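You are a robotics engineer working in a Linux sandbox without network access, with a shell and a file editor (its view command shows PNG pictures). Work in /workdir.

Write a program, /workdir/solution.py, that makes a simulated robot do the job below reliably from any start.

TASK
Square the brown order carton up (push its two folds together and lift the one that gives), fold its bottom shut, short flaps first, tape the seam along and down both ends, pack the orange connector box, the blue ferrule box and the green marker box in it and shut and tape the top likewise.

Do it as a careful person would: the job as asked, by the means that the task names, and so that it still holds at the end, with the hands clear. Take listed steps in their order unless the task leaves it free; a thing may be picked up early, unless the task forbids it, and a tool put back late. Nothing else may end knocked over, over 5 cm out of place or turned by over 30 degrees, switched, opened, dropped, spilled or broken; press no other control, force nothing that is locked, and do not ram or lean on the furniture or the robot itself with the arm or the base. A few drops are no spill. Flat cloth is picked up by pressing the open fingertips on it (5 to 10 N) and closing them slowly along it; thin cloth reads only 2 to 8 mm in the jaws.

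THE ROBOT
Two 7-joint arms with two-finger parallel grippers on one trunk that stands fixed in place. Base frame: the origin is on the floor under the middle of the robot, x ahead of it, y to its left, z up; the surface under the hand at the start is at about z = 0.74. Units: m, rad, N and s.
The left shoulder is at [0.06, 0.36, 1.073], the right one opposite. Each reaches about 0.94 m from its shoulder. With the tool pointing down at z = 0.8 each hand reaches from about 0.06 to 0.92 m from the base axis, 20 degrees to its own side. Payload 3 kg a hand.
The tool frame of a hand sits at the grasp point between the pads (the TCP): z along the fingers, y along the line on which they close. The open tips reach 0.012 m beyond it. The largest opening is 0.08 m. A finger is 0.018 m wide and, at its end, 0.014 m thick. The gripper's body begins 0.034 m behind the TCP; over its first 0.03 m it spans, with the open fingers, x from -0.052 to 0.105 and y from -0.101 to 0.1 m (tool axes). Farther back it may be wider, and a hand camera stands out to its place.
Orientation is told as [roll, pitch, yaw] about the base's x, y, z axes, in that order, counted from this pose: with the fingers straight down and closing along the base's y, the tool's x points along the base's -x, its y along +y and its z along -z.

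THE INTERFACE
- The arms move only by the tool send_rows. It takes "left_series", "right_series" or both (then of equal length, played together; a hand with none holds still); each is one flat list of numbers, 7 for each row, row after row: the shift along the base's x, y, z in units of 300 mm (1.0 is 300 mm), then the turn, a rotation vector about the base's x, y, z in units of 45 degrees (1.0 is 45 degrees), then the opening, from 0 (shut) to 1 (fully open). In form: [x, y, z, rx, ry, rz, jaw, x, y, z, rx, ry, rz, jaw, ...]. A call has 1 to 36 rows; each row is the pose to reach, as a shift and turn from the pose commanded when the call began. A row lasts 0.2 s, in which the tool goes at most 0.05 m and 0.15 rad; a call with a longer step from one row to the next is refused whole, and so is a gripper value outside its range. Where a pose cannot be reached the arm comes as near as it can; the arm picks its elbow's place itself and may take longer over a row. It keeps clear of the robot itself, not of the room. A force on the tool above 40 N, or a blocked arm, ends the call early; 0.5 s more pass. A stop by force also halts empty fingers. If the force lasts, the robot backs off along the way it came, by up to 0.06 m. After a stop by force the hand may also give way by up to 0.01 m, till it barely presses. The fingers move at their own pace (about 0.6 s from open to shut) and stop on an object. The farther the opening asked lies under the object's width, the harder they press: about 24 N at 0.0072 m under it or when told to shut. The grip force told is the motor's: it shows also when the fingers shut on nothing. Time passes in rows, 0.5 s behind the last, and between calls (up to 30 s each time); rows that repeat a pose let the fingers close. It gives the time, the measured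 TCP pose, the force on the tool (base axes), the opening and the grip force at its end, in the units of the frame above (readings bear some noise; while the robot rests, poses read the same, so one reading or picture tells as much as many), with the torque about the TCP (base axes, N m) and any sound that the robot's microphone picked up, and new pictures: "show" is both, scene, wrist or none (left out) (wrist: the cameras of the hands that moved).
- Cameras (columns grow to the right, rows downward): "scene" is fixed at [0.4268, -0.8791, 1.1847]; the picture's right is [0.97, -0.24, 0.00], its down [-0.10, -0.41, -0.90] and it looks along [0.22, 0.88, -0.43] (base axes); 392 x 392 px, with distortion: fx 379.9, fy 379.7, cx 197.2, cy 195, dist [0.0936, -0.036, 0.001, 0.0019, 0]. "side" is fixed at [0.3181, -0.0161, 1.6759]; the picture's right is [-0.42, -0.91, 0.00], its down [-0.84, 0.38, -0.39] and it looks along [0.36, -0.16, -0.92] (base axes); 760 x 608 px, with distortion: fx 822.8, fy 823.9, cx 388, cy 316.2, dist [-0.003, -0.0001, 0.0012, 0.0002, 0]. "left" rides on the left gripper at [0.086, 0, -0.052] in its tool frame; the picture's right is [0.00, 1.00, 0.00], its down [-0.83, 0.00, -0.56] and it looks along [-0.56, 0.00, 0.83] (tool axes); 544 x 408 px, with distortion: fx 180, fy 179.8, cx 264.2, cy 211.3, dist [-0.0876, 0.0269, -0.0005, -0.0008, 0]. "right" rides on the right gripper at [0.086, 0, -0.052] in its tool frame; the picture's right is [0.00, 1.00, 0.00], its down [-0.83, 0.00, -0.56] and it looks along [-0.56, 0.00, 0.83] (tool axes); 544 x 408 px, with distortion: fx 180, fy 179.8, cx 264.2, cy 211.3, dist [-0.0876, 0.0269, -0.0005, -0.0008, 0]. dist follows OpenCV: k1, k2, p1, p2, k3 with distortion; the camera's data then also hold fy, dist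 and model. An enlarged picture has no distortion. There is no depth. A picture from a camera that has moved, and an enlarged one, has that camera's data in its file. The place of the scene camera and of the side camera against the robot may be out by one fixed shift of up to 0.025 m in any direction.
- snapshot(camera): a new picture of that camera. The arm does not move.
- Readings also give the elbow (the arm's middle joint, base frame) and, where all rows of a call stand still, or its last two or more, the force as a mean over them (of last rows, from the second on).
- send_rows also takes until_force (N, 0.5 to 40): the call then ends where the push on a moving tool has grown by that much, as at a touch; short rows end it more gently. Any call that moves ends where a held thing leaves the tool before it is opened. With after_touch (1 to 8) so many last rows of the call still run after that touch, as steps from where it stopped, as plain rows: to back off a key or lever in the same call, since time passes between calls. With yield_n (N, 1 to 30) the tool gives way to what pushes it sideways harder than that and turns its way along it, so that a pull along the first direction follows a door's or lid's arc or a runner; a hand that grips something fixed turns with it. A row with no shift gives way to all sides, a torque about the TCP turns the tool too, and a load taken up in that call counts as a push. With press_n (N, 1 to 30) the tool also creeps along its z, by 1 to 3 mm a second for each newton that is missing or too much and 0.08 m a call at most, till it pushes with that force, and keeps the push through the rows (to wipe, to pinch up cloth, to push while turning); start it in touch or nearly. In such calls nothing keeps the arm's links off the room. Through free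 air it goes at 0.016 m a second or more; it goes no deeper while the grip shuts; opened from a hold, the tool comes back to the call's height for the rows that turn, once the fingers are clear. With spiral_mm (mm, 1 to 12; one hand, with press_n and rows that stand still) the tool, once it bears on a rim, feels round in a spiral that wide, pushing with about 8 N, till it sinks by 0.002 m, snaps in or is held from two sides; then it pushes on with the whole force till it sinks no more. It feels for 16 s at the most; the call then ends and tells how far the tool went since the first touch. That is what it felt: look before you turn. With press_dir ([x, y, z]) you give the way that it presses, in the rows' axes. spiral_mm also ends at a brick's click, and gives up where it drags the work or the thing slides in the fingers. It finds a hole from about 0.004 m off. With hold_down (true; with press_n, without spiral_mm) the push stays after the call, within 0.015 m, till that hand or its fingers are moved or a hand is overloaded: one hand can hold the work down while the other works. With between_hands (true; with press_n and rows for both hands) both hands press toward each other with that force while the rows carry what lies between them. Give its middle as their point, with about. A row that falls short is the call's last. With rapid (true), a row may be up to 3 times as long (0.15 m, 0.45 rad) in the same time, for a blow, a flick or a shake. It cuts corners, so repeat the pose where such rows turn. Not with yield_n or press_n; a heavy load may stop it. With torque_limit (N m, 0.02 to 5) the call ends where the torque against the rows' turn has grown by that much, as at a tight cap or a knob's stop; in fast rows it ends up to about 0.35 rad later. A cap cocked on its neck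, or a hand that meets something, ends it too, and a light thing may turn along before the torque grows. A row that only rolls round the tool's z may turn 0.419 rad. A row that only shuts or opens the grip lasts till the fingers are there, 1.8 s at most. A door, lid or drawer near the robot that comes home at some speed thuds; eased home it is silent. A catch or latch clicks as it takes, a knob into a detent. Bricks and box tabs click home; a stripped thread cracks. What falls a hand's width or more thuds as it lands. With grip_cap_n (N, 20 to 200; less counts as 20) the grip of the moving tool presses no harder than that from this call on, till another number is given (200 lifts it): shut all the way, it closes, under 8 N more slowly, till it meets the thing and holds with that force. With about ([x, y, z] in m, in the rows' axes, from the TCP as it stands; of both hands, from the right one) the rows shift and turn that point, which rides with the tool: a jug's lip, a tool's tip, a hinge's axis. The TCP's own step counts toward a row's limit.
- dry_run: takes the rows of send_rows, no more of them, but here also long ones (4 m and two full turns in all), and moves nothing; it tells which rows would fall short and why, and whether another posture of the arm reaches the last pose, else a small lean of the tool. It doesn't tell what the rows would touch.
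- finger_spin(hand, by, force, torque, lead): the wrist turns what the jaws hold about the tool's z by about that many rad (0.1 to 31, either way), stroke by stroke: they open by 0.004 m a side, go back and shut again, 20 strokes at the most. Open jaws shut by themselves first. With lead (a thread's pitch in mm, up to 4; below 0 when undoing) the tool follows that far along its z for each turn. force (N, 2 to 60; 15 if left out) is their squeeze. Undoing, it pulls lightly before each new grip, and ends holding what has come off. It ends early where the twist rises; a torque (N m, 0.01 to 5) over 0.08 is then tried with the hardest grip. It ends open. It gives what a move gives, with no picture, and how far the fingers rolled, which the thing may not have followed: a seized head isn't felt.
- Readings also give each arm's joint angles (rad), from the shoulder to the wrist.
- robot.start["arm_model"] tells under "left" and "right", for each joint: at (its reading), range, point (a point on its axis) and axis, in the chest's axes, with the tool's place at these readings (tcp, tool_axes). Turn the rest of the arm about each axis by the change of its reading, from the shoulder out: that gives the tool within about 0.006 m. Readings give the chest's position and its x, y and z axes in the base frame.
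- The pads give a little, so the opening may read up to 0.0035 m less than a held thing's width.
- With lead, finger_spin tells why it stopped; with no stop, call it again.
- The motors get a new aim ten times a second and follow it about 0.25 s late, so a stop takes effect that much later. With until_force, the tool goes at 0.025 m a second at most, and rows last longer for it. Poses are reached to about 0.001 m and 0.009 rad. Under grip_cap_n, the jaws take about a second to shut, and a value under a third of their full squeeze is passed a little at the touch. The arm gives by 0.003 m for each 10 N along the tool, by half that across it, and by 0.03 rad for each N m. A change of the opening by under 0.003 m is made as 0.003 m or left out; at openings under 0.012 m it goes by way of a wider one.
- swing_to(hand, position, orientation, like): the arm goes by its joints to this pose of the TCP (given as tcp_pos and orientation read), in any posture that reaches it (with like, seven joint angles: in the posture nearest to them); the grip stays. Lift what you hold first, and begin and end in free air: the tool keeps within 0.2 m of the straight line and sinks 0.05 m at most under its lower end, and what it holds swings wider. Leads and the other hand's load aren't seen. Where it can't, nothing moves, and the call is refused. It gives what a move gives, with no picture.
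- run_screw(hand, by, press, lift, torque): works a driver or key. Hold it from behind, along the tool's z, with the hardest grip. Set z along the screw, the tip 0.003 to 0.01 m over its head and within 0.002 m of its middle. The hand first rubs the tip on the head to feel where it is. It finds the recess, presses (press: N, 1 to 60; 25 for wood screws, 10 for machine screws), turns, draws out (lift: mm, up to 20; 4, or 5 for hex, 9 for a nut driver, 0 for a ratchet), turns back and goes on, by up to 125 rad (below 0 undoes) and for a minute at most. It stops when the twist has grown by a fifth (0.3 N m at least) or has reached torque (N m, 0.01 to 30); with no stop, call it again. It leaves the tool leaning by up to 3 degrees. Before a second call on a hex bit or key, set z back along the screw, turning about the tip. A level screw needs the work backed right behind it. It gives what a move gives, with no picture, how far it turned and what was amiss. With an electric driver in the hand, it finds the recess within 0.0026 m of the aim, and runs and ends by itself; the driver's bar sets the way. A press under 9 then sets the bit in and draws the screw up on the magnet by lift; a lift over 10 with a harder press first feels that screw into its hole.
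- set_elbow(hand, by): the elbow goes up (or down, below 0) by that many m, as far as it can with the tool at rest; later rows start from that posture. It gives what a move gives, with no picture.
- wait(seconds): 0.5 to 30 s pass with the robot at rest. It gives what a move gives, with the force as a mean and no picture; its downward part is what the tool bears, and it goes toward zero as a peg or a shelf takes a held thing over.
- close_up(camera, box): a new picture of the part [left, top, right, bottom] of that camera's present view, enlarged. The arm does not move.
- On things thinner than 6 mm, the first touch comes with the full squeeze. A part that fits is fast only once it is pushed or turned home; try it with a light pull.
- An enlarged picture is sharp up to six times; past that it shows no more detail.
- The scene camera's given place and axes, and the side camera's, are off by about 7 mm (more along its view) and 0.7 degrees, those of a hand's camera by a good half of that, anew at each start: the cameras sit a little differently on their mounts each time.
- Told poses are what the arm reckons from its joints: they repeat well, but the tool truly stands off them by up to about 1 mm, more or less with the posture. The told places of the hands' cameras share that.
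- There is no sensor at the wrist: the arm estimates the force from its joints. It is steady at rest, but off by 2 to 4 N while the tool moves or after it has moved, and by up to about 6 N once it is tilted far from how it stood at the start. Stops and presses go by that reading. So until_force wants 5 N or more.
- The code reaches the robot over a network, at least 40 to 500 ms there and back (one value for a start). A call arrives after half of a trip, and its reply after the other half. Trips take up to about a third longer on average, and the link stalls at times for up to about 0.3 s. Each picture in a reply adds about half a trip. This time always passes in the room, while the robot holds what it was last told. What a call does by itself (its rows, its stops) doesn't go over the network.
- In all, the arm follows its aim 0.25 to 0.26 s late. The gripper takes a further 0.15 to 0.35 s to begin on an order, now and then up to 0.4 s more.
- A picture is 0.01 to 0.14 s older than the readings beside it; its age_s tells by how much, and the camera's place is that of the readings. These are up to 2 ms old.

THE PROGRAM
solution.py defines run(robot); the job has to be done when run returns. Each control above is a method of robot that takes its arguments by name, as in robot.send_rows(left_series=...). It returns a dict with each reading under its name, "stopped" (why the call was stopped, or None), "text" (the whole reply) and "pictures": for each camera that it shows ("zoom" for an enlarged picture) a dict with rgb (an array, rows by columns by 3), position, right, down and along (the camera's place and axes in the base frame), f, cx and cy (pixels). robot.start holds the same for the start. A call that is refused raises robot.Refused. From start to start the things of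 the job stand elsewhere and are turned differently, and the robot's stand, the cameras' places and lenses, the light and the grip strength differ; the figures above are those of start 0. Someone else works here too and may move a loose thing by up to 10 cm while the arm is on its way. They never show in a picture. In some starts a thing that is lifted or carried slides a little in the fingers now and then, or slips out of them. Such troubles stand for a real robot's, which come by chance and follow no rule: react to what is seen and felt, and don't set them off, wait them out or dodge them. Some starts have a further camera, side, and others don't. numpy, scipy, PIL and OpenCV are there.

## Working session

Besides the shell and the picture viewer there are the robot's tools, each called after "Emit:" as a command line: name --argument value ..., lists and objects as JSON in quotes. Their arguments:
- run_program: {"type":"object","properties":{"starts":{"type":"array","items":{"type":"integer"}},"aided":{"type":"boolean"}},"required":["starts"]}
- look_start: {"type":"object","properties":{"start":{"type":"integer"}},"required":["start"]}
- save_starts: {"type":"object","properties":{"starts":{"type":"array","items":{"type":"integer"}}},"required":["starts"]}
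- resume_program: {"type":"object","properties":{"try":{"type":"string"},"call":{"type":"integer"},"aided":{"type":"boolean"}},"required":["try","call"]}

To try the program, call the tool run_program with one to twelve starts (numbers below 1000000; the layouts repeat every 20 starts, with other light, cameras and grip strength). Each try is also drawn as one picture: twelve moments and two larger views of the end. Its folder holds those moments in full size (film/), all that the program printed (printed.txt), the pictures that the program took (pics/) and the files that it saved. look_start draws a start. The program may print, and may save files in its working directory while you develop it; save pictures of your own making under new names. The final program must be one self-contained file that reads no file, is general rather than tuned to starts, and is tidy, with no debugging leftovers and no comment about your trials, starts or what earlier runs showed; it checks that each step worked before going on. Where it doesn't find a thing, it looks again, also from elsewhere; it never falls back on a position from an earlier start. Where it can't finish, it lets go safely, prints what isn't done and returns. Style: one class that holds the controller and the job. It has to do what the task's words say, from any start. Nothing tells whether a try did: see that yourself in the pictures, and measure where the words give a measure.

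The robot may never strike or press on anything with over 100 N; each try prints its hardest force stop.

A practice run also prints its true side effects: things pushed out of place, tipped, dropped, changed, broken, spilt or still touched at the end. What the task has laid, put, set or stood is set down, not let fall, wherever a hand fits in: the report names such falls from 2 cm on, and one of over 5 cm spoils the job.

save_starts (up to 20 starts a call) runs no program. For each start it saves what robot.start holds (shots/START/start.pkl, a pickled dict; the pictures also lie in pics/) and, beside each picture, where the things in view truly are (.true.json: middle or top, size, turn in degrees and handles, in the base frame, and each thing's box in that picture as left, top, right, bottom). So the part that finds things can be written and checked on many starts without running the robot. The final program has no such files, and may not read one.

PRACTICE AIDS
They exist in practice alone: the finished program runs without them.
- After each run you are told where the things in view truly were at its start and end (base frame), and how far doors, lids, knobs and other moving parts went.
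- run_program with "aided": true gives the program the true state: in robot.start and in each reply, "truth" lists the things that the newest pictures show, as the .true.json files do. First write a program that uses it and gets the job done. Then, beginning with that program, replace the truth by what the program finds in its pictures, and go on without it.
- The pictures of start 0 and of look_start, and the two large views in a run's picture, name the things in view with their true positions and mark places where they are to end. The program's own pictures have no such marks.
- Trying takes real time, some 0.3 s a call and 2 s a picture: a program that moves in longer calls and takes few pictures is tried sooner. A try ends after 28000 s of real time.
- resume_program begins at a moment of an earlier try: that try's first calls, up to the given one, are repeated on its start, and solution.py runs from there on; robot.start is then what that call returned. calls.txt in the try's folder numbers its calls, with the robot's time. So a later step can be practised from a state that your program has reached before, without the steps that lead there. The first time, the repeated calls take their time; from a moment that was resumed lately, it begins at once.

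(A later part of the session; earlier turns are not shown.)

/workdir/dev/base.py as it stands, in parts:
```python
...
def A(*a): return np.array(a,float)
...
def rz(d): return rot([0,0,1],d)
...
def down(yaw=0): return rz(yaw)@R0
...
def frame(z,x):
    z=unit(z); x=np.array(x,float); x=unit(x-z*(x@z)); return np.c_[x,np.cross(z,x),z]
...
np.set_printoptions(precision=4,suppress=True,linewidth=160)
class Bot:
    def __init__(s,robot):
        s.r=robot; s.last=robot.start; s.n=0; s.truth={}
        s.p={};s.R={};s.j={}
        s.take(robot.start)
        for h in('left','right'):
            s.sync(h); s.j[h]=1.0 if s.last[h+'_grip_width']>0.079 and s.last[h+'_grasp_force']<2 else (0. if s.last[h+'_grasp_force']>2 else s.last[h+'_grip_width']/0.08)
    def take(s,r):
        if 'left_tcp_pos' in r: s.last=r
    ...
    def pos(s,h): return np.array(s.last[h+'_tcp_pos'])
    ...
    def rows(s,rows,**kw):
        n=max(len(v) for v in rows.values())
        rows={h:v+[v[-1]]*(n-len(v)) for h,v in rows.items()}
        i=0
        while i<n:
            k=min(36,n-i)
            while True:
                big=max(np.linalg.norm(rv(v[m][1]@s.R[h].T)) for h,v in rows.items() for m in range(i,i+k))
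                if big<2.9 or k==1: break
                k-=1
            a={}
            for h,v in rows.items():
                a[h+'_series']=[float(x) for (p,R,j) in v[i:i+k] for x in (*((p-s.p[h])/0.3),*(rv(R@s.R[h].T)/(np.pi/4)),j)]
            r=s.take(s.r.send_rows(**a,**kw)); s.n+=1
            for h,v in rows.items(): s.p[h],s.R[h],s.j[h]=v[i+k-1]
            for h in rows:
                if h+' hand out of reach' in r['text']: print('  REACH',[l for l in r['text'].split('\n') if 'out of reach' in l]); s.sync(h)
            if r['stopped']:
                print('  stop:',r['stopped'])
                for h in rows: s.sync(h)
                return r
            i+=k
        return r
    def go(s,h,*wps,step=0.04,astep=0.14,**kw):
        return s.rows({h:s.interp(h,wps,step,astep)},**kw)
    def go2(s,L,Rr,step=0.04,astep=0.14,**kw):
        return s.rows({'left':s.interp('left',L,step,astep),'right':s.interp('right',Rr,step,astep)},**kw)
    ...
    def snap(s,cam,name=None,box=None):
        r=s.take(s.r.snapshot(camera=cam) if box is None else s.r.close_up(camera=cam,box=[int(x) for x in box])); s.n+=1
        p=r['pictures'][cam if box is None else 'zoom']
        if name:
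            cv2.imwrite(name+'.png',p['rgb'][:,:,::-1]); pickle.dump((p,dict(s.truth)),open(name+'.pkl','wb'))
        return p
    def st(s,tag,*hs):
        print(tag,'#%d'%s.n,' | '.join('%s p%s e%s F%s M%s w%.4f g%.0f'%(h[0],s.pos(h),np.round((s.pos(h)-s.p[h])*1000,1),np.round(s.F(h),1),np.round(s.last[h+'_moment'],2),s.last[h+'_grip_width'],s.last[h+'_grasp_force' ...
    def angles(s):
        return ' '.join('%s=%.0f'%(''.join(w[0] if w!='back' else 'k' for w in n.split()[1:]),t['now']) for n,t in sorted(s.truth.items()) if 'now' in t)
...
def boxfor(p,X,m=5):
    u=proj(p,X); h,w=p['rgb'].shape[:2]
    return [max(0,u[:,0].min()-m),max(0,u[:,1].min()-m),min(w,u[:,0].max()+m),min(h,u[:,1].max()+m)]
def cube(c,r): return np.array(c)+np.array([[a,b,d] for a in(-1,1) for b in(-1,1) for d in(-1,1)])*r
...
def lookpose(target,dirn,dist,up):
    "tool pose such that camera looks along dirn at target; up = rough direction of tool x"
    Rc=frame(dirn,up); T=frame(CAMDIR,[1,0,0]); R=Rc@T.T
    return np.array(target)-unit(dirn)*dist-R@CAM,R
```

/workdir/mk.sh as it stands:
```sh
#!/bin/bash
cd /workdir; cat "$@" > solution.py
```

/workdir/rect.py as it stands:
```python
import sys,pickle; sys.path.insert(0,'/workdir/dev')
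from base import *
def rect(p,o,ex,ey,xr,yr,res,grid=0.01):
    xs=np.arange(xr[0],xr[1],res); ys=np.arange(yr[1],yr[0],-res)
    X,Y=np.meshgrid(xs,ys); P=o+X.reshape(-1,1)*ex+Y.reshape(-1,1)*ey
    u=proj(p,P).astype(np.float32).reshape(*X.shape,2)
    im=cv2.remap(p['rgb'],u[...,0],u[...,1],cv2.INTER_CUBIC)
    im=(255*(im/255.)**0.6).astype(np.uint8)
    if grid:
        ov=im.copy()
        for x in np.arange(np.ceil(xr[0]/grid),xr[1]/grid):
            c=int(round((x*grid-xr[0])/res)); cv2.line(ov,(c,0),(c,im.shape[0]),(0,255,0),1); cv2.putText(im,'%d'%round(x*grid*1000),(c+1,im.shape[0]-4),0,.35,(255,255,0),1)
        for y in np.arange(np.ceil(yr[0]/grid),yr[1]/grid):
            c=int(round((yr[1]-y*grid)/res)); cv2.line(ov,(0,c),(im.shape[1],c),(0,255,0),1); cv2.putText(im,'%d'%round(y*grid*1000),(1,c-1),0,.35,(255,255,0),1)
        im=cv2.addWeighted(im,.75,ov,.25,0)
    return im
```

View /workdir/v.png

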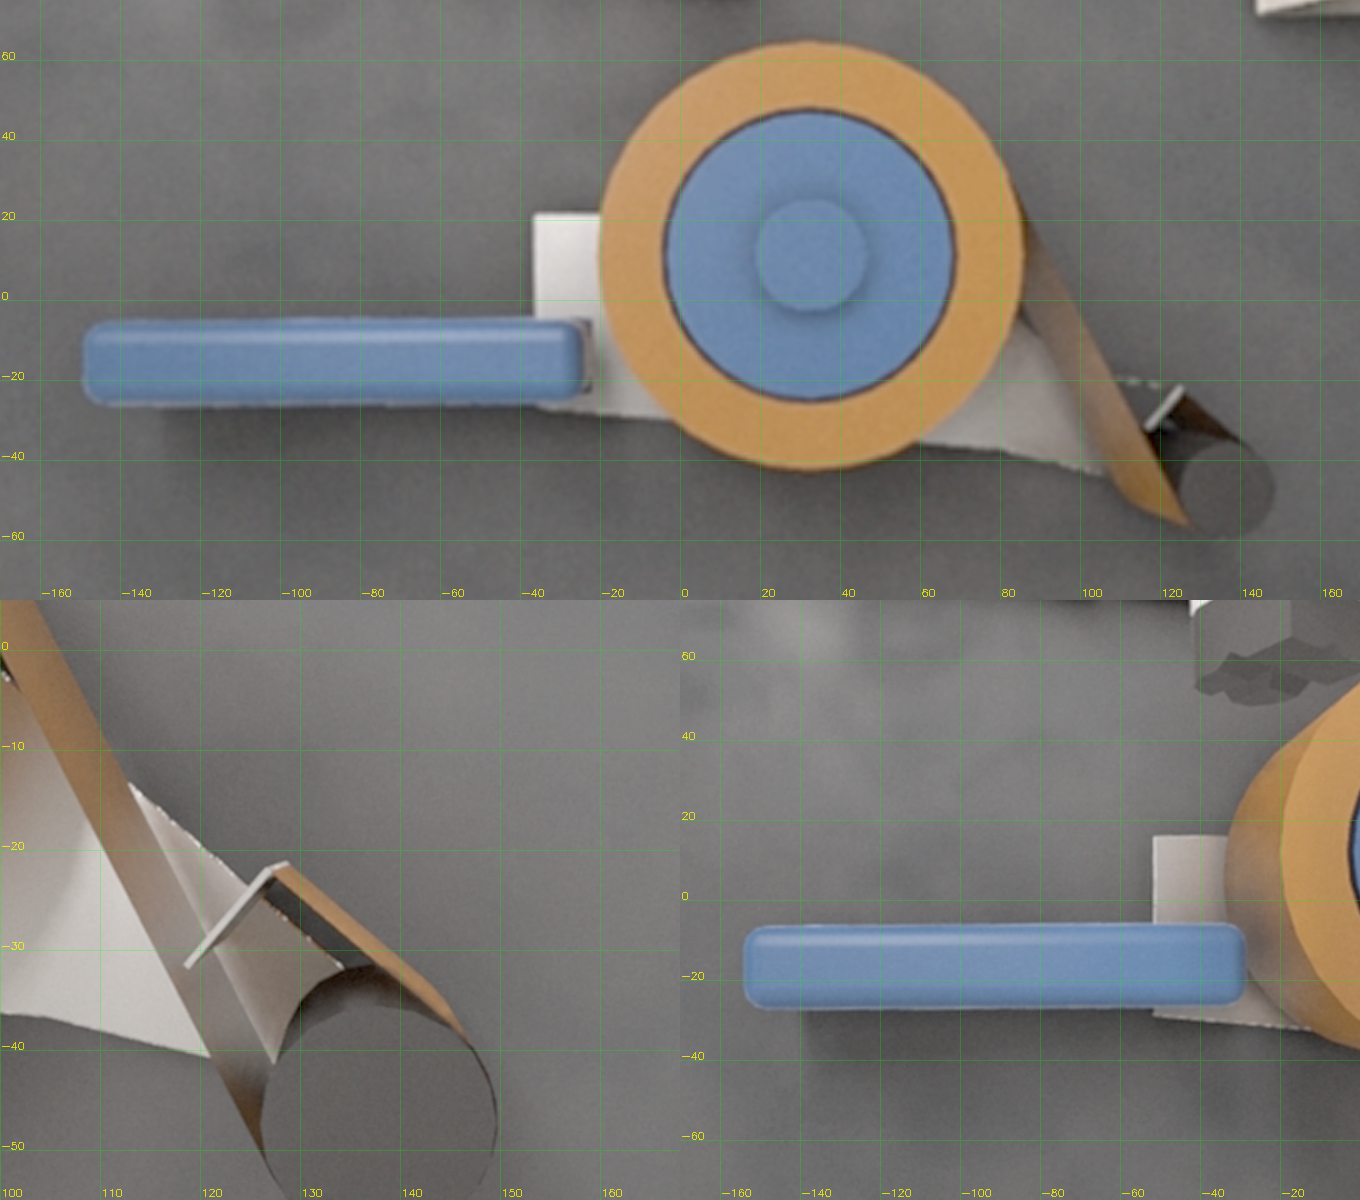

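View /workdir/v2.png

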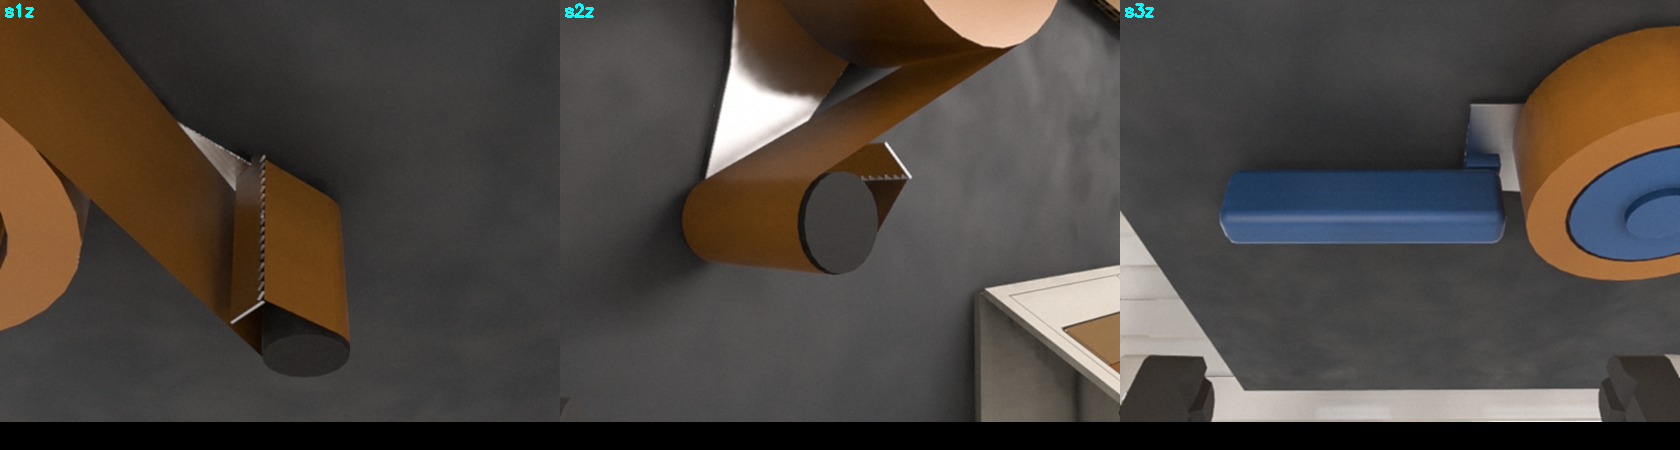

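```bash
cd /workdir; cat > dev/e2.py <<'E'
def run(robot):
    b=Bot(robot)
    # hand shape
    Rl=down(0); pl=A(.5,.12,1.0)
    p,R=lookpose(pl+A(-0.02,0,.09),A(0,1,0),0.42,[0,0,1])
    b.go2([(pl,Rl)],[(p,R)]); b.st('h')
    pic=b.snap('right'); b.snap('right','h1',boxfor(pic,cube(pl+A(-.02,0,.1),A(.14,.0,.14))))
    b.go('left',(pl,down(-90))); b.st('h')
    pic=b.snap('right'); b.snap('right','h2',boxfor(pic,cube(pl+A(0,0,.1),A(.14,.0,.14))))
    b.go('right',(A(.5,-.33,1.0),down(0)))
    c=b.truth['carton']; O=A(*c['centre'][:2],0.74); Rc=rz(c['yaw']); u,v=Rc[:,0],Rc[:,1]
    def P(a,bb,z): return O+Rc@A(a,bb,z)
    t=np.radians(20)
    RL=frame(u*np.sin(t)-Z*np.cos(t),-u); RR=frame(-u*np.sin(t)-Z*np.cos(t),u)
    zt=0.012*np.cos(t)+0.009*np.sin(t)+0.002
    b.go2([(P(-.135,0,.1),RL),(P(-.135,0,zt),RL)],[(P(.30,0,.1),RR),(P(.30,0,zt),RR)]); b.st('down')
    b.go('left',(P(-.125,0,zt),RL),step=0.01)
    b.go('right',(P(.27,0,zt),RR),step=0.005,until_force=6); b.st('touch'); b.snap('side','a0'); print(b.angles())
    r0=(b.pos('right')-O)@u
    for th in (5,10,20,35,50,70,80,85):
        a=np.radians(th)
        b.go('right',(P(r0-0.16*(1-np.cos(a))-0.001,0,zt+0.16*np.sin(a)-0.004),RR),step=0.008); b.st('th%d'%th); b.snap('side'); print(b.angles())
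    b.snap('scene','a1')
    b.go('right',(b.p['right']+u*0.08+Z*.03,RR),step=0.008); b.snap('side');print('released',b.angles())
    robot.wait(seconds=10);  b.snap('side','a2');print('released',b.angles())
E
./mk.sh dev/base.py dev/e2.py
```

```text
(no output)
```

Emit:
run_program --starts '[15]' --aided true

```text
start 15: the program ran to its end; ended at 48 s after 32 calls; force stops 1, the hardest at 40 N; side effects: none; picture: runs/005_start15/film.png
truly, at the start (base frame, m): brown order carton middle [0.52, -0.05, 0.742], turned -90.0 degrees; orange connector box middle [0.411, 0.201, 0.76], turned 65.0 degrees; brown order carton inside top [0.475, -0.05, 0.823], turned -90.0 degrees; blue ferrule box middle [0.586, 0.218, 0.758], turned 89.0 degrees; green marker box middle [0.705, 0.113, 0.756], turned 21.0 degrees; brown order carton back wall middle [0.52, -0.21, 0.751], turned to 178.0 degrees (shut 90.0, open 0.0); brown order carton back top flap middle [0.611, -0.21, 0.751], turned to 0.0 degrees (shut 90.0, open 0.0); brown order carton right wall middle [0.52, -0.24, 0.745], turned to 2.0 degrees (shut 90.0, open 0.0); brown order carton right top flap middle [0.608, -0.24, 0.745], turned to -0.0 degrees (shut 90.0, open 0.0); brown order carton back bottom flap middle [0.429, -0.21, 0.751], turned to 0.0 degrees (shut 90.0, open 0.0); brown order carton left wall middle [0.52, -0.02, 0.748], turned to 2.0 degrees (shut 90.0, open 0.0); brown order carton front top flap middle [0.611, -0.05, 0.742], turned to 0.0 degrees (shut 90.0, open 0.0); brown order carton left top flap middle [0.607, -0.02, 0.748], turned to 0.0 degrees (shut 90.0, open 0.0); brown order carton right bottom flap middle [0.433, -0.24, 0.745], turned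 to -0.0 degrees (shut 90.0, open 0.0); brown order carton front bottom flap middle [0.429, -0.05, 0.742], turned to 0.0 degrees (shut 90.0, open 0.0); brown order carton left bottom flap middle [0.433, -0.02, 0.748], turned to 0.0 degrees (shut 90.0, open 0.0)
truly, at the end (base frame, m): brown order carton middle [0.52, -0.05, 0.742], turned -90.0 degrees; orange connector box middle [0.411, 0.201, 0.76], turned 65.0 degrees; brown order carton inside top [0.475, -0.05, 0.823], turned -90.0 degrees; blue ferrule box middle [0.586, 0.218, 0.758], turned 89.0 degrees; green marker box middle [0.705, 0.113, 0.756], turned 21.0 degrees; brown order carton left wall middle [0.52, -0.02, 0.748], turned to 2.0 degrees (shut 90.0, open 0.0); brown order carton left bottom flap middle [0.433, -0.02, 0.748], turned to 0.0 degrees (shut 90.0, open 0.0); brown order carton left top flap middle [0.607, -0.02, 0.748], turned to 0.0 degrees (shut 90.0, open 0.0); brown order carton front bottom flap middle [0.429, -0.05, 0.742], turned to 0.0 degrees (shut 90.0, open 0.0); brown order carton front top flap middle [0.611, -0.05, 0.742], turned to 0.0 degrees (shut 90.0, open 0.0); brown order carton right wall middle [0.52, -0.24, 0.745], turned to 2.0 degrees (shut 90.0, open 0.0); brown order carton back wall middle [0.52, -0.21, 0.751], turned to 178.0 degrees (shut 90.0, open 0.0); brown order carton right bottom flap middle [0.433, -0.24, 0.745], turned to -0.0 degrees (shut 90.0, open 0.0); brown order carton right top flap middle [0.608, -0.24, 0.745], turned to -0.0 degrees (shut 90.0, open 0.0); brown order carton back bottom flap middle [0.429, -0.21, 0.751], turned to 0.0 degrees (shut 90.0, open 0.0); brown order carton back top flap middle [0.611, -0.21, 0.751], turned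 to 0.0 degrees (shut 90.0, open 0.0)
truly, parts that move: brown order carton back wall turns from 90 (shut) to 0 (open) degrees: 178 at the start, 178 to 178 on the way, 178 at the end; brown order carton back top flap turns from 90 (shut) to 0 (open) degrees: 0 at the start, 0 to 0 on the way, 0 at the end; brown order carton right wall turns from 90 (shut) to 0 (open) degrees: 2 at the start, 2 to 2 on the way, 2 at the end; brown order carton right top flap turns from 90 (shut) to 0 (open) degrees: -0 at the start, -0 to -0 on the way, -0 at the end; brown order carton back bottom flap turns from 90 (shut) to 0 (open) degrees: 0 at the start, 0 to 0 on the way, 0 at the end; brown order carton left wall turns from 90 (shut) to 0 (open) degrees: 2 at the start, 2 to 2 on the way, 2 at the end; brown order carton front top flap turns from 90 (shut) to 0 (open) degrees: 0 at the start, 0 to 0 on the way, 0 at the end; brown order carton left top flap turns from 90 (shut) to 0 (open) degrees: 0 at the start, 0 to 0 on the way, 0 at the end
] e[ 1.3 -2.8  8.2] F[-3.1 -1.8 21.3] M[-2.37  0.25 -0.33] w0.0799 g0 ['stops so far: 1, the hardest at 40 N']
kbf=0 ktf=0 kw=178 fbf=0 ftf=0 lbf=0 ltf=0 lw=2 rbf=-0 rtf=-0 rw=2
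th10 #14 l p[0.5197 0.0755 0.7565] e[-0.3  0.5  0.1] F[-1.1  0.6  0. ] M[-0.09 -0.07  0.14] w0.0799 g0 | r p[ 0.5196 -0.3463  0.7805] e[-0.4 -0.4  0.4] F[ 0.4 -0.7  2.7] M[-0.32  0.13 -0.14] w0.0799 g0 ['stops so far: 1, the hardest at 40 N']
kbf=0 ktf=0 kw=178 fbf=0 ftf=0 lbf=0 ltf=0 lw=2 rbf=-0 rtf=-0 rw=2
th20 #16 l p[0.5197 0.0754 0.7565] e[-0.3  0.4  0.1] F[-1.1  0.6  0. ] M[-0.08 -0.08  0.15] w0.0799 g0 | r p[ 0.5201 -0.339   0.8066] e[ 0.1 -0.3 -0.5] F[ 0.3  0.5 -1. ] M[ 0.06  0.08 -0.18] w0.0799 g0 ['stops so far: 1, the hardest at 40 N']
kbf=0 ktf=0 kw=178 fbf=0 ftf=0 lbf=0 ltf=0 lw=2 rbf=-0 rtf=-0 rw=2
th35 #18 l p[0.5198 0.0754 0.7564] e[-0.2  0.4  0. ] F[-0.6  0.5  0. ] M[-0.1  -0.04  0.1 ] w0.0799 g0 | r p[ 0.5201 -0.3203  0.8446] e[ 0.1 -0.9  0.5] F[ 0.1 -0.9 -0.5] M[ 0.08  0.02 -0.14] w0.0799 g0 ['stops so far: 1, the hardest at 40 N']
kbf=0 ktf=0 kw=178 fbf=0 ftf=0 lbf=0 ltf=0 lw=2 rbf=-0 rtf=-0 rw=2
th50 #20 l p[0.5197 0.0753 0.7565] e[-0.3  0.3  0.1] F[-1.   0.3 -0.1] M[-0.09 -0.09  0.14] w0.0799 g0 | r p[ 0.5197 -0.2913  0.8749] e[-0.3 -0.2 -0. ] F[-2.  -0.5 -0.5] M[-0.02 -0.12 -0.16] w0.0799 g0 ['stops so far: 1, the hardest at 40 N']
kbf=0 ktf=0 kw=178 fbf=0 ftf=0 lbf=0 ltf=0 lw=2 rbf=-0 rtf=-0 rw=2
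th70 #22 l p[0.5197 0.0753 0.7565] e[-0.3  0.3  0.1] F[-0.2 -0.4  0.3] M[ 0.02 -0.02  0.12] w0.0799 g0 | r p[ 0.5199 -0.2434  0.9027] e[-0.1 -0.4 -0. ] F[ 0.9 -1.9  0. ] M[ 0.1   0.09 -0.08] w0.0799 g0 ['stops so far: 1, the hardest at 40 N']
kbf=0 ktf=0 kw=178 fbf=0 ftf=0 lbf=0 ltf=0 lw=2 rbf=-0 rtf=-0 rw=2
th80 #24 l p[0.5197 0.0754 0.7565] e[-0.3  0.4  0.1] F[ 0.  -0.5  0.4] M[ 0.04 -0.01  0.12] w0.0799 g0 | r p[ 0.5198 -0.2165  0.9098] e[-0.2 -0.4 -0.1] F[-0.4 -0.8 -0.4] M[ 0.11  0.02 -0.24] w0.0799 g0 ['stops so far: 1, the hardest at 40 N']
kbf=0 ktf=0 kw=178 fbf=0 ftf=0 lbf=0 ltf=0 lw=2 rbf=-0 rtf=-0 rw=2
th85 #26 l p[0.5197 0.0753 0.7565] e[-0.3  0.3  0.1] F[-0.4 -0.4  0.4] M[ 0.04 -0.04  0.12] w0.0799 g0 | r p[ 0.5206 -0.203   0.9118] e[ 0.6 -0.8  0.1] F[ 0.2 -1.2  0.2] M[ 0.14 -0.05 -0.08] w0.0799 g0 ['stops so far: 1, the hardest at 40 N']
kbf=0 ktf=0 kw=178 fbf=0 ftf=0 lbf=0 ltf=0 lw=2 rbf=-0 rtf=-0 rw=2
released kbf=0 ktf=0 kw=178 fbf=0 ftf=0 lbf=0 ltf=0 lw=2 rbf=-0 rtf=-0 rw=2
released kbf=0 ktf=0 kw=178 fbf=0 ftf=0 lbf=0 ltf=0 lw=2 rbf=-0 rtf=-0 rw=2
```

```bash
cd /workdir; head -12 runs/005_start15/printed.txt | cut -c1-330; python3 - <<'E'
from rect import *
d='runs/005_start15/'
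pl=A(.5,.12,1.0)
p,_=pickle.load(open(d+'h1.pkl','rb'))
a=rect(p,pl,A(-1,0,0),Z,(-.12,.14),(-.03,.25),0.0004,0.02)
p,_=pickle.load(open(d+'h2.pkl','rb'))
b=rect(p,pl,A(1,0,0),Z,(-.13,.13),(-.03,.25),0.0004,0.02)
cv2.imwrite('v.png',np.hstack([a,b])[:,:,::-1])
E
```

```text
h #1 l p[0.4999 0.1197 0.9995] e[-0.1 -0.3 -0.5] F[2.7 1.3 0.5] M[-0.16  0.27 -0.11] w0.0799 g0 | r p[ 0.4804 -0.2096  1.0483] e[ 0.4 -0.8  0.5] F[ 1.4 -0.5 -3.4] M[ 0.25  0.19 -0.05] w0.0799 g0 []
h #4 l p[0.5001 0.1197 0.9995] e[ 0.1 -0.3 -0.5] F[-0.2 -1.3  0.5] M[ 0.11 -0.01 -0.05] w0.0799 g0 | r p[ 0.4804 -0.2092  1.0481] e[ 0.4 -0.4  0.3] F[ 1.4 -0.5 -3.7] M[ 0.27  0.2  -0.05] w0.0799 g0 []
  stop: stopped in row 15 (right hand): the force on the tool passed its limit at 40 N (the readings are from after the stop); the commanded pose is now the measured one
down #8 l p[0.5202 0.0846 0.7567] e[0. 0. 0.] F[-0.1 -1.5 -0.2] M[ 0.22 -0.07 -0.09] w0.0799 g0 | r p[ 0.5203 -0.3501  0.7805] e[0. 0. 0.] F[0.3 1.  1.4] M[-0.23  0.08 -0.15] w0.0799 g0 ['stops so far: 1, the hardest at 40 N', 'stopped in row 15 (right hand): the force on the tool passed its limit at 40 N (the readings are from 
  stop: stopped in row 2 (right hand): the force on the tool changed by as much as was asked; the commanded pose now lies on the row's line, as far along as the tool got
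touch #10 l p[0.5197 0.0754 0.7565] e[-0.3  0.4  0.1] F[-1.   0.4  0. ] M[-0.08 -0.08  0.14] w0.0799 g0 | r p[ 0.5206 -0.3493  0.7802] e[0. 0. 0.] F[ 0.7 -0.1  0.1] M[ 0.03  0.2  -0.06] w0.0799 g0 ['stops so far: 1, the hardest at 40 N', "stopped in row 2 (right hand): the force on the tool changed by as much as was asked; the c
kbf=0 ktf=0 kw=178 fbf=0 ftf=0 lbf=0 ltf=0 lw=2 rbf=-0 rtf=-0 rw=2
th5 #12 l p[0.5195 0.0755 0.7567] e[-0.5  0.5  0.3] F[-1.   0.5  0. ] M[-0.09 -0.08  0.14] w0.0799 g0 | r p[ 0.5213 -0.3505  0.7745] e[ 1.3 -2.8  8.2] F[-3.1 -1.8 21.3] M[-2.37  0.25 -0.33] w0.0799 g0 ['stops so far: 1, the hardest at 40 N']
kbf=0 ktf=0 kw=178 fbf=0 ftf=0 lbf=0 ltf=0 lw=2 rbf=-0 rtf=-0 rw=2
th10 #14 l p[0.5197 0.0755 0.7565] e[-0.3  0.5  0.1] F[-1.1  0.6  0. ] M[-0.09 -0.07  0.14] w0.0799 g0 | r p[ 0.5196 -0.3463  0.7805] e[-0.4 -0.4  0.4] F[ 0.4 -0.7  2.7] M[-0.32  0.13 -0.14] w0.0799 g0 ['stops so far: 1, the hardest at 40 N']
kbf=0 ktf=0 kw=178 fbf=0 ftf=0 lbf=0 ltf=0 lw=2 rbf=-0 rtf=-0 rw=2
th20 #16 l p[0.5197 0.0754 0.7565] e[-0.3  0.4  0.1] F[-1.1  0.6  0. ] M[-0.08 -0.08  0.15] w0.0799 g0 | r p[ 0.5201 -0.339   0.8066] e[ 0.1 -0.3 -0.5] F[ 0.3  0.5 -1. ] M[ 0.06  0.08 -0.18] w0.0799 g0 ['stops so far: 1, the hardest at 40 N']
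```

View /workdir/v.png

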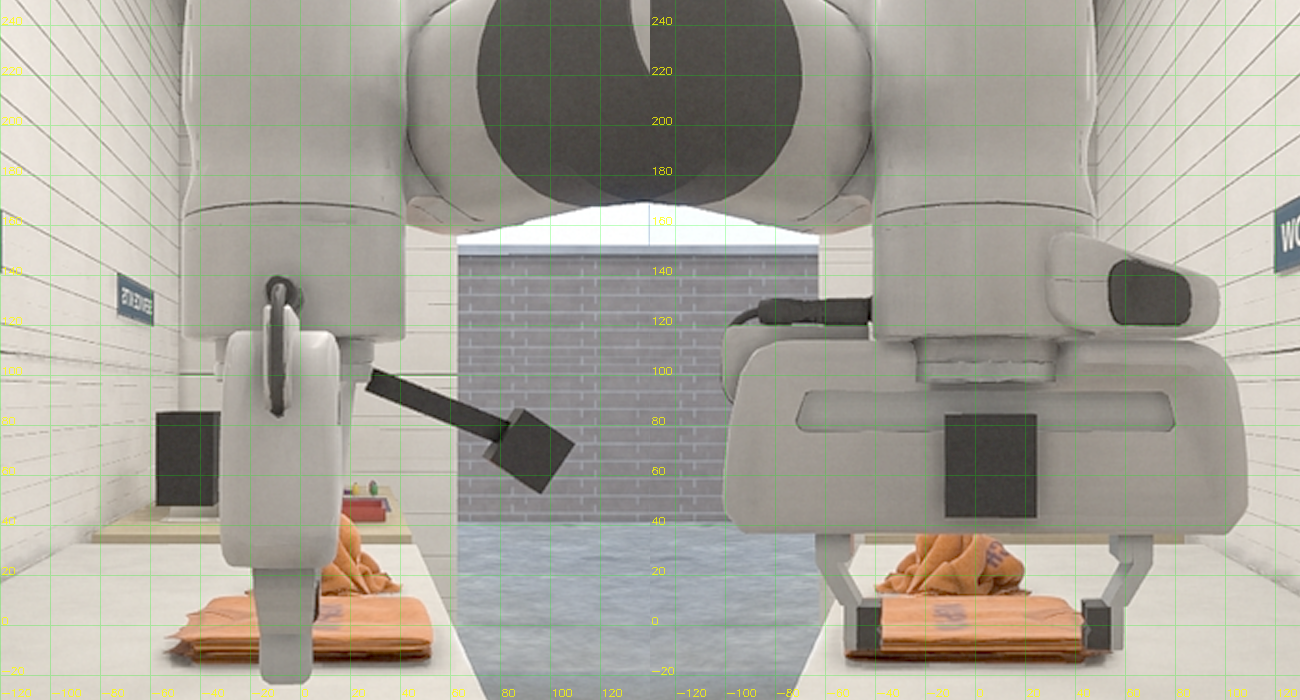

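```bash
cd /workdir; python3 - <<'E'
s=open('/workdir/dev/base.py').read()
s=s.replace("and 'joints allow' not in l]","and 'joints allow' not in l and 'stop' not in l] or ''")
s=s.replace("print('  stop:',r['stopped'])","print('  stop:',r['stopped'][:90])")
open('/workdir/dev/base.py','w').write(s)
E
cat > dev/e2.py <<'E'
def run(robot):
    b=Bot(robot)
    c=b.truth['carton']; O=A(*c['centre'][:2],0.74); Rc=rz(c['yaw']); u,v=Rc[:,0],Rc[:,1]
    def P(a,bb,z): return O+Rc@A(a,bb,z)
    t=np.radians(20)
    RL=frame(u*np.sin(t)-Z*np.cos(t),-u); RR=frame(-Z,-u)
    zt=0.012*np.cos(t)+0.009*np.sin(t)+0.002
    b.go2([(P(-.135,0,.1),RL),(P(-.135,0,zt),RL)],[(P(.29,0,.1),RR),(P(.29,0,.014),RR)]); b.st('down')
    b.go('left',(P(-.125,0,zt),RL),step=0.01)
    b.go('right',(P(.265,0,.014),RR),step=0.005,until_force=6); b.st('touch'); b.snap('scene','a0'); print(b.angles())
    r0=(b.pos('right')-O)@u
    for th in (5,10,20,35,50,70,80,90):
        a=np.radians(th)
        b.go('right',(P(r0-0.16*(1-np.cos(a))-0.001,0,.014+0.16*np.sin(a)-0.004),RR),step=0.008); b.st('th%d'%th); b.snap('scene'); print(b.angles())
    b.snap('scene','a1')
    b.go('right',(b.p['right']+u*0.1+Z*.03,RR),step=0.008); b.snap('scene');print('released',b.angles())
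    robot.wait(seconds=10);  b.snap('scene','a2');print('released',b.angles())
E
./mk.sh dev/base.py dev/e2.py
```

```text
(no output)
```

Emit:
run_program --starts '[18]' --aided true

```text
start 18: the program ran to its end; ended at 35 s after 25 calls; force stops 0; side effects: oc carton left is still touched; picture: runs/006_start18/film.png
truly, at the start (base frame, m): brown order carton middle [0.549, -0.192, 0.742], turned -91.0 degrees; orange connector box middle [0.489, 0.146, 0.76], turned 115.0 degrees; brown order carton inside top [0.504, -0.191, 0.823], turned -91.0 degrees; blue ferrule box middle [0.344, 0.098, 0.758], turned -116.0 degrees; green marker box middle [0.592, 0.098, 0.756], turned -107.0 degrees; brown order carton back bottom flap middle [0.454, -0.35, 0.751], turned to 0.0 degrees (shut 90.0, open 0.0); brown order carton right bottom flap middle [0.457, -0.38, 0.745], turned to -0.0 degrees (shut 90.0, open 0.0); brown order carton back wall middle [0.546, -0.352, 0.751], turned to 178.0 degrees (shut 90.0, open 0.0); brown order carton right wall middle [0.545, -0.382, 0.745], turned to 2.0 degrees (shut 90.0, open 0.0); brown order carton front bottom flap middle [0.458, -0.19, 0.742], turned to 0.0 degrees (shut 90.0, open 0.0); brown order carton left bottom flap middle [0.462, -0.16, 0.748], turned to 0.0 degrees (shut 90.0, open 0.0); brown order carton back top flap middle [0.637, -0.354, 0.751], turned to 0.0 degrees (shut 90.0, open 0.0); brown order carton left wall middle [0.55, -0.162, 0.748], turned to 2.0 degrees (shut 90.0, open 0.0); brown order carton right top flap middle [0.632, -0.384, 0.745], turned to -0.0 degrees (shut 90.0, open 0.0); brown order carton front top flap middle [0.64, -0.194, 0.742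], turned to 0.0 degrees (shut 90.0, open 0.0); brown order carton left top flap middle [0.637, -0.164, 0.748], turned to 0.0 degrees (shut 90.0, open 0.0)
truly, at the end (base frame, m): brown order carton middle [0.548, -0.185, 0.742], turned -91.0 degrees; orange connector box middle [0.489, 0.146, 0.76], turned 115.0 degrees; brown order carton inside top [0.503, -0.184, 0.823], turned -91.0 degrees; blue ferrule box middle [0.344, 0.098, 0.758], turned -116.0 degrees; green marker box middle [0.592, 0.098, 0.756], turned -107.0 degrees; brown order carton left wall middle [0.548, -0.155, 0.748], turned to 2.0 degrees (shut 90.0, open 0.0); brown order carton left top flap middle [0.636, -0.156, 0.748], turned to 0.0 degrees (shut 90.0, open 0.0); brown order carton left bottom flap middle [0.461, -0.154, 0.748], turned to 0.0 degrees (shut 90.0, open 0.0); brown order carton front top flap middle [0.639, -0.187, 0.742], turned to 0.0 degrees (shut 90.0, open 0.0); brown order carton front bottom flap middle [0.456, -0.184, 0.742], turned to 0.0 degrees (shut 90.0, open 0.0); brown order carton right wall middle [0.545, -0.375, 0.745], turned to 2.0 degrees (shut 90.0, open 0.0); brown order carton back wall middle [0.545, -0.345, 0.751], turned to 178.0 degrees (shut 90.0, open 0.0); brown order carton right bottom flap middle [0.457, -0.374, 0.745], turned to -0.0 degrees (shut 90.0, open 0.0); brown order carton right top flap middle [0.632, -0.377, 0.745], turned to -0.0 degrees (shut 90.0, open 0.0); brown order carton back bottom flap middle [0.454, -0.344, 0.751], turned to 0.0 degrees (shut 90.0, open 0.0); brown order carton back top flap middle [0.637, -0.347, 0.751], turned to 0.0 degrees (shut 90.0, open 0.0)
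truly, parts that move: brown order carton back bottom flap turns from 90 (shut) to 0 (open) degrees: 0 at the start, 0 to 0 on the way, 0 at the end; brown order carton right bottom flap turns from 90 (shut) to 0 (open) degrees: -0 at the start, -0 to -0 on the way, -0 at the end; brown order carton back wall turns from 90 (shut) to 0 (open) degrees: 178 at the start, 178 to 178 on the way, 178 at the end; brown order carton right wall turns from 90 (shut) to 0 (open) degrees: 2 at the start, 2 to 2 on the way, 2 at the end; brown order carton front bottom flap turns from 90 (shut) to 0 (open) degrees: 0 at the start, 0 to 0 on the way, 0 at the end; brown order carton left bottom flap turns from 90 (shut) to 0 (open) degrees: 0 at the start, 0 to 0 on the way, 0 at the end; brown order carton back top flap turns from 90 (shut) to 0 (open) degrees: 0 at the start, 0 to 0 on the way, 0 at the end; brown order carton left wall turns from 90 (shut) to 0 (open) degrees: 2 at the start, 2 to 2 on the way, 2 at the end
0.0801 g0 | r p[ 0.5446 -0.4665  0.7542] e[0. 0. 0.] F[ 0.4 -1.3  0.4] M[0.17 0.17 0.03] w0.0801 g0 
kbf=0 ktf=0 kw=178 fbf=0 ftf=0 lbf=0 ltf=0 lw=2 rbf=-0 rtf=-0 rw=2
th5 #5 l p[ 0.5507 -0.0671  0.7569] e[-0.5 -0.1  0.5] F[-0.3  2.6 -0.5] M[-0.37 -0.12  0.08] w0.0801 g0 | r p[ 0.5429 -0.4646  0.7636] e[-1.3  0.3 -0.3] F[-0.6 -0.5 -0.6] M[ 0.03 -0.06 -0.03] w0.0801 g0 
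kbf=0 ktf=0 kw=178 fbf=0 ftf=0 lbf=0 ltf=0 lw=2 rbf=-0 rtf=-0 rw=2
th10 #7 l p[ 0.5507 -0.0671  0.7569] e[-0.5 -0.1  0.5] F[-0.5  2.1 -0.3] M[-0.38 -0.13  0.07] w0.0801 g0 | r p[ 0.5432 -0.4634  0.7777] e[-1.1 -0.3 -0.1] F[-0.1 -0.4 -0.3] M[ 0.04  0.06 -0.07] w0.0801 g0 
kbf=0 ktf=0 kw=178 fbf=0 ftf=0 lbf=0 ltf=0 lw=2 rbf=-0 rtf=-0 rw=2
th20 #9 l p[ 0.5507 -0.0671  0.7569] e[-0.5 -0.1  0.5] F[-0.2  1.6 -0.7] M[-0.36 -0.11  0.1 ] w0.0801 g0 | r p[ 0.5436 -0.4561  0.8045] e[-0.8 -0.3 -0.2] F[-1.  -0.5 -1.3] M[-0.07 -0.16 -0.11] w0.0801 g0 
kbf=0 ktf=0 kw=178 fbf=0 ftf=0 lbf=0 ltf=0 lw=2 rbf=-0 rtf=-0 rw=2
th35 #11 l p[ 0.5507 -0.0671  0.7569] e[-0.5 -0.1  0.5] F[-0.4  1.9 -0.5] M[-0.37 -0.12  0.08] w0.0801 g0 | r p[ 0.5438 -0.4365  0.8411] e[-0.9  0.1 -0.7] F[-0.1 -1.5  0.1] M[ 0.1  -0.02 -0.11] w0.0801 g0 
kbf=0 ktf=0 kw=178 fbf=0 ftf=0 lbf=0 ltf=0 lw=2 rbf=-0 rtf=-0 rw=2
th50 #13 l p[ 0.5507 -0.0671  0.7568] e[-0.5 -0.1  0.4] F[-0.6  1.7 -0.3] M[-0.38 -0.13  0.07] w0.0801 g0 | r p[ 0.5448 -0.4089  0.872 ] e[-0.4 -0.6 -0.6] F[-0.7 -2.4 -0.1] M[ 0.23  0.09 -0.06] w0.0801 g0 
kbf=0 ktf=0 kw=178 fbf=0 ftf=0 lbf=0 ltf=0 lw=2 rbf=-0 rtf=-0 rw=2
th70 #15 l p[ 0.5507 -0.067   0.7568] e[-0.5  0.   0.4] F[-0.8  2.  -0.3] M[-0.35 -0.13  0.1 ] w0.0801 g0 | r p[ 0.5454 -0.3608  0.8997] e[-0.7 -0.6 -0.7] F[-1.3 -1.5 -0.2] M[ 0.03 -0.08 -0.13] w0.0801 g0 
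kbf=0 ktf=0 kw=178 fbf=0 ftf=0 lbf=0 ltf=0 lw=2 rbf=-0 rtf=-0 rw=2
th80 #17 l p[ 0.5507 -0.067   0.7568] e[-0.5  0.   0.4] F[-0.8  1.9 -0.2] M[-0.37 -0.11  0.1 ] w0.0801 g0 | r p[ 0.5457 -0.3336  0.9074] e[-0.8 -0.3 -0.2] F[ 0.1 -0.9  0.9] M[ 0.03  0.09 -0.11] w0.0801 g0 
kbf=0 ktf=0 kw=178 fbf=0 ftf=0 lbf=0 ltf=0 lw=2 rbf=-0 rtf=-0 rw=2
th90 #19 l p[ 0.5507 -0.067   0.7568] e[-0.5  0.   0.4] F[-0.3  1.2 -0.6] M[-0.37 -0.14  0.07] w0.0801 g0 | r p[ 0.5462 -0.3059  0.9094] e[-0.8 -0.4 -0.6] F[-1.5 -2.6  1.6] M[ 0.2  -0.04 -0.06] w0.0801 g0 
kbf=0 ktf=0 kw=178 fbf=0 ftf=0 lbf=0 ltf=0 lw=2 rbf=-0 rtf=-0 rw=2
released kbf=0 ktf=0 kw=178 fbf=0 ftf=0 lbf=0 ltf=0 lw=2 rbf=-0 rtf=-0 rw=2
released kbf=0 ktf=0 kw=178 fbf=0 ftf=0 lbf=0 ltf=0 lw=2 rbf=-0 rtf=-0 rw=2
```

```bash
cd /workdir; python3 - <<'E'
s=open('/workdir/dev/base.py').read()
s=s.replace("class Bot:","""_print=print
def print(*a):
    with open('log.txt','a') as f: _print(*a,file=f)
class Bot:""")
open('/workdir/dev/base.py','w').write(s)
E
cat > dev/e2.py <<'E'
def run(robot):
    b=Bot(robot)
    c=b.truth['carton']; O=A(*c['centre'][:2],0.74); Rc=rz(c['yaw']); u,v=Rc[:,0],Rc[:,1]
    def P(a,bb,z): return O+Rc@A(a,bb,z)
    t=np.radians(20)
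    RL=frame(u*np.sin(t)-Z*np.cos(t),-u); RR=frame(-Z,-u)
    zt=0.012*np.cos(t)+0.009*np.sin(t)+0.002
    b.go2([(P(-.135,0,.1),RL),(P(-.135,0,zt),RL)],[(P(.29,0,.1),RR),(P(.29,0,.014),RR)]); b.st('down')
    b.go('left',(P(-.125,0,zt),RL),step=0.01)
    b.go('right',(P(.265,0,.014),RR),step=0.005,until_force=6); b.st('touch')
    r0=(b.pos('right')-O)@u
    b.go('right',(P(r0-.004,0,.014),RR),step=0.005); b.st('sq')
    for th in (3,6,10,20,35,50,70,80,90):
        a=np.radians(th)
        b.go('right',(P(r0-0.16*(1-np.cos(a))-0.004*np.cos(a),0,.014+0.16*np.sin(a)-0.01*np.sin(a)),RR),step=0.008); b.st('th%d'%th); b.snap('scene'); print(b.angles())
    b.snap('scene','a1')
    b.go('right',(b.p['right']+u*0.1+Z*.03,RR),step=0.008); b.snap('scene');print('released',b.angles())
    robot.wait(seconds=10);  b.snap('scene','a2');print('released',b.angles())
E
./mk.sh dev/base.py dev/e2.py
```

```text
(no output)
```

Emit:
run_program --starts '[18]' --aided true

```text
start 18: the program ran to its end; ended at 36 s after 27 calls; force stops 1, the hardest at 44 N; side effects: oc carton left is still touched; oc carton left bottom is still touched; oc carton left top is still touched; picture: runs/007_start18/film.png
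truly, at the start (base frame, m): brown order carton middle [0.549, -0.192, 0.742], turned -91.0 degrees; orange connector box middle [0.489, 0.146, 0.76], turned 115.0 degrees; brown order carton inside top [0.504, -0.191, 0.823], turned -91.0 degrees; blue ferrule box middle [0.344, 0.098, 0.758], turned -116.0 degrees; green marker box middle [0.592, 0.098, 0.756], turned -107.0 degrees; brown order carton back bottom flap middle [0.454, -0.35, 0.751], turned to 0.0 degrees (shut 90.0, open 0.0); brown order carton right bottom flap middle [0.457, -0.38, 0.745], turned to -0.0 degrees (shut 90.0, open 0.0); brown order carton back wall middle [0.546, -0.352, 0.751], turned to 178.0 degrees (shut 90.0, open 0.0); brown order carton right wall middle [0.545, -0.382, 0.745], turned to 2.0 degrees (shut 90.0, open 0.0); brown order carton front bottom flap middle [0.458, -0.19, 0.742], turned to 0.0 degrees (shut 90.0, open 0.0); brown order carton left bottom flap middle [0.462, -0.16, 0.748], turned to 0.0 degrees (shut 90.0, open 0.0); brown order carton back top flap middle [0.637, -0.354, 0.751], turned to 0.0 degrees (shut 90.0, open 0.0); brown order carton left wall middle [0.55, -0.162, 0.748], turned to 2.0 degrees (shut 90.0, open 0.0); brown order carton right top flap middle [0.632, -0.384, 0.745], turned to -0.0 degrees (shut 90.0, open 0.0); brown order carton front top flap middle [0.64, -0.194, 0.742], turned to 0.0 degrees (shut 90.0, open 0.0); brown order carton left top flap middle [0.637, -0.164, 0.748], turned to 0.0 degrees (shut 90.0, open 0.0)
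truly, at the end (base frame, m): brown order carton middle [0.551, -0.155, 0.742], turned -91.0 degrees; orange connector box middle [0.489, 0.146, 0.76], turned 115.0 degrees; brown order carton inside top [0.506, -0.154, 0.823], turned -91.0 degrees; blue ferrule box middle [0.344, 0.098, 0.758], turned -116.0 degrees; green marker box middle [0.592, 0.098, 0.756], turned -107.0 degrees; brown order carton left wall middle [0.552, -0.125, 0.748], turned to 2.0 degrees (shut 90.0, open 0.0); brown order carton left top flap middle [0.639, -0.127, 0.748], turned to 0.1 degrees (shut 90.0, open 0.0); brown order carton left bottom flap middle [0.464, -0.123, 0.748], turned to 0.0 degrees (shut 90.0, open 0.0); brown order carton front top flap middle [0.642, -0.157, 0.742], turned to 0.1 degrees (shut 90.0, open 0.0); brown order carton front bottom flap middle [0.46, -0.153, 0.742], turned to 0.0 degrees (shut 90.0, open 0.0); brown order carton right wall middle [0.546, -0.345, 0.745], turned to 2.0 degrees (shut 90.0, open 0.0); brown order carton back wall middle [0.547, -0.315, 0.751], turned to 178.0 degrees (shut 90.0, open 0.0); brown order carton right top flap middle [0.634, -0.347, 0.745], turned to -0.0 degrees (shut 90.0, open 0.0); brown order carton right bottom flap middle [0.459, -0.343, 0.745], turned to -0.1 degrees (shut 90.0, open 0.0); brown order carton back top flap middle [0.638, -0.317, 0.751], turned to 0.4 degrees (shut 90.0, open 0.0); brown order carton back bottom flap middle [0.456, -0.312, 0.751], turned to 0.4 degrees (shut 90.0, open 0.0)
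truly, parts that move: brown order carton back bottom flap turns from 90 (shut) to 0 (open) degrees: 0 at the start, 0 to 0.4 on the way, 0.4 at the end; brown order carton right bottom flap turns from 90 (shut) to 0 (open) degrees: -0 at the start, -0.1 to -0 on the way, -0.1 at the end; brown order carton back wall turns from 90 (shut) to 0 (open) degrees: 178 at the start, 178 to 178 on the way, 178 at the end; brown order carton right wall turns from 90 (shut) to 0 (open) degrees: 2 at the start, 2 to 2 on the way, 2 at the end; brown order carton front bottom flap turns from 90 (shut) to 0 (open) degrees: 0 at the start, 0 to 0 on the way, 0 at the end; brown order carton left bottom flap turns from 90 (shut) to 0 (open) degrees: 0 at the start, 0 to 0 on the way, 0 at the end; brown order carton back top flap turns from 90 (shut) to 0 (open) degrees: 0 at the start, 0 to 0.4 on the way, 0.4 at the end; brown order carton left wall turns from 90 (shut) to 0 (open) degrees: 2 at the start, 2 to 2.1 on the way, 2 at the end
```

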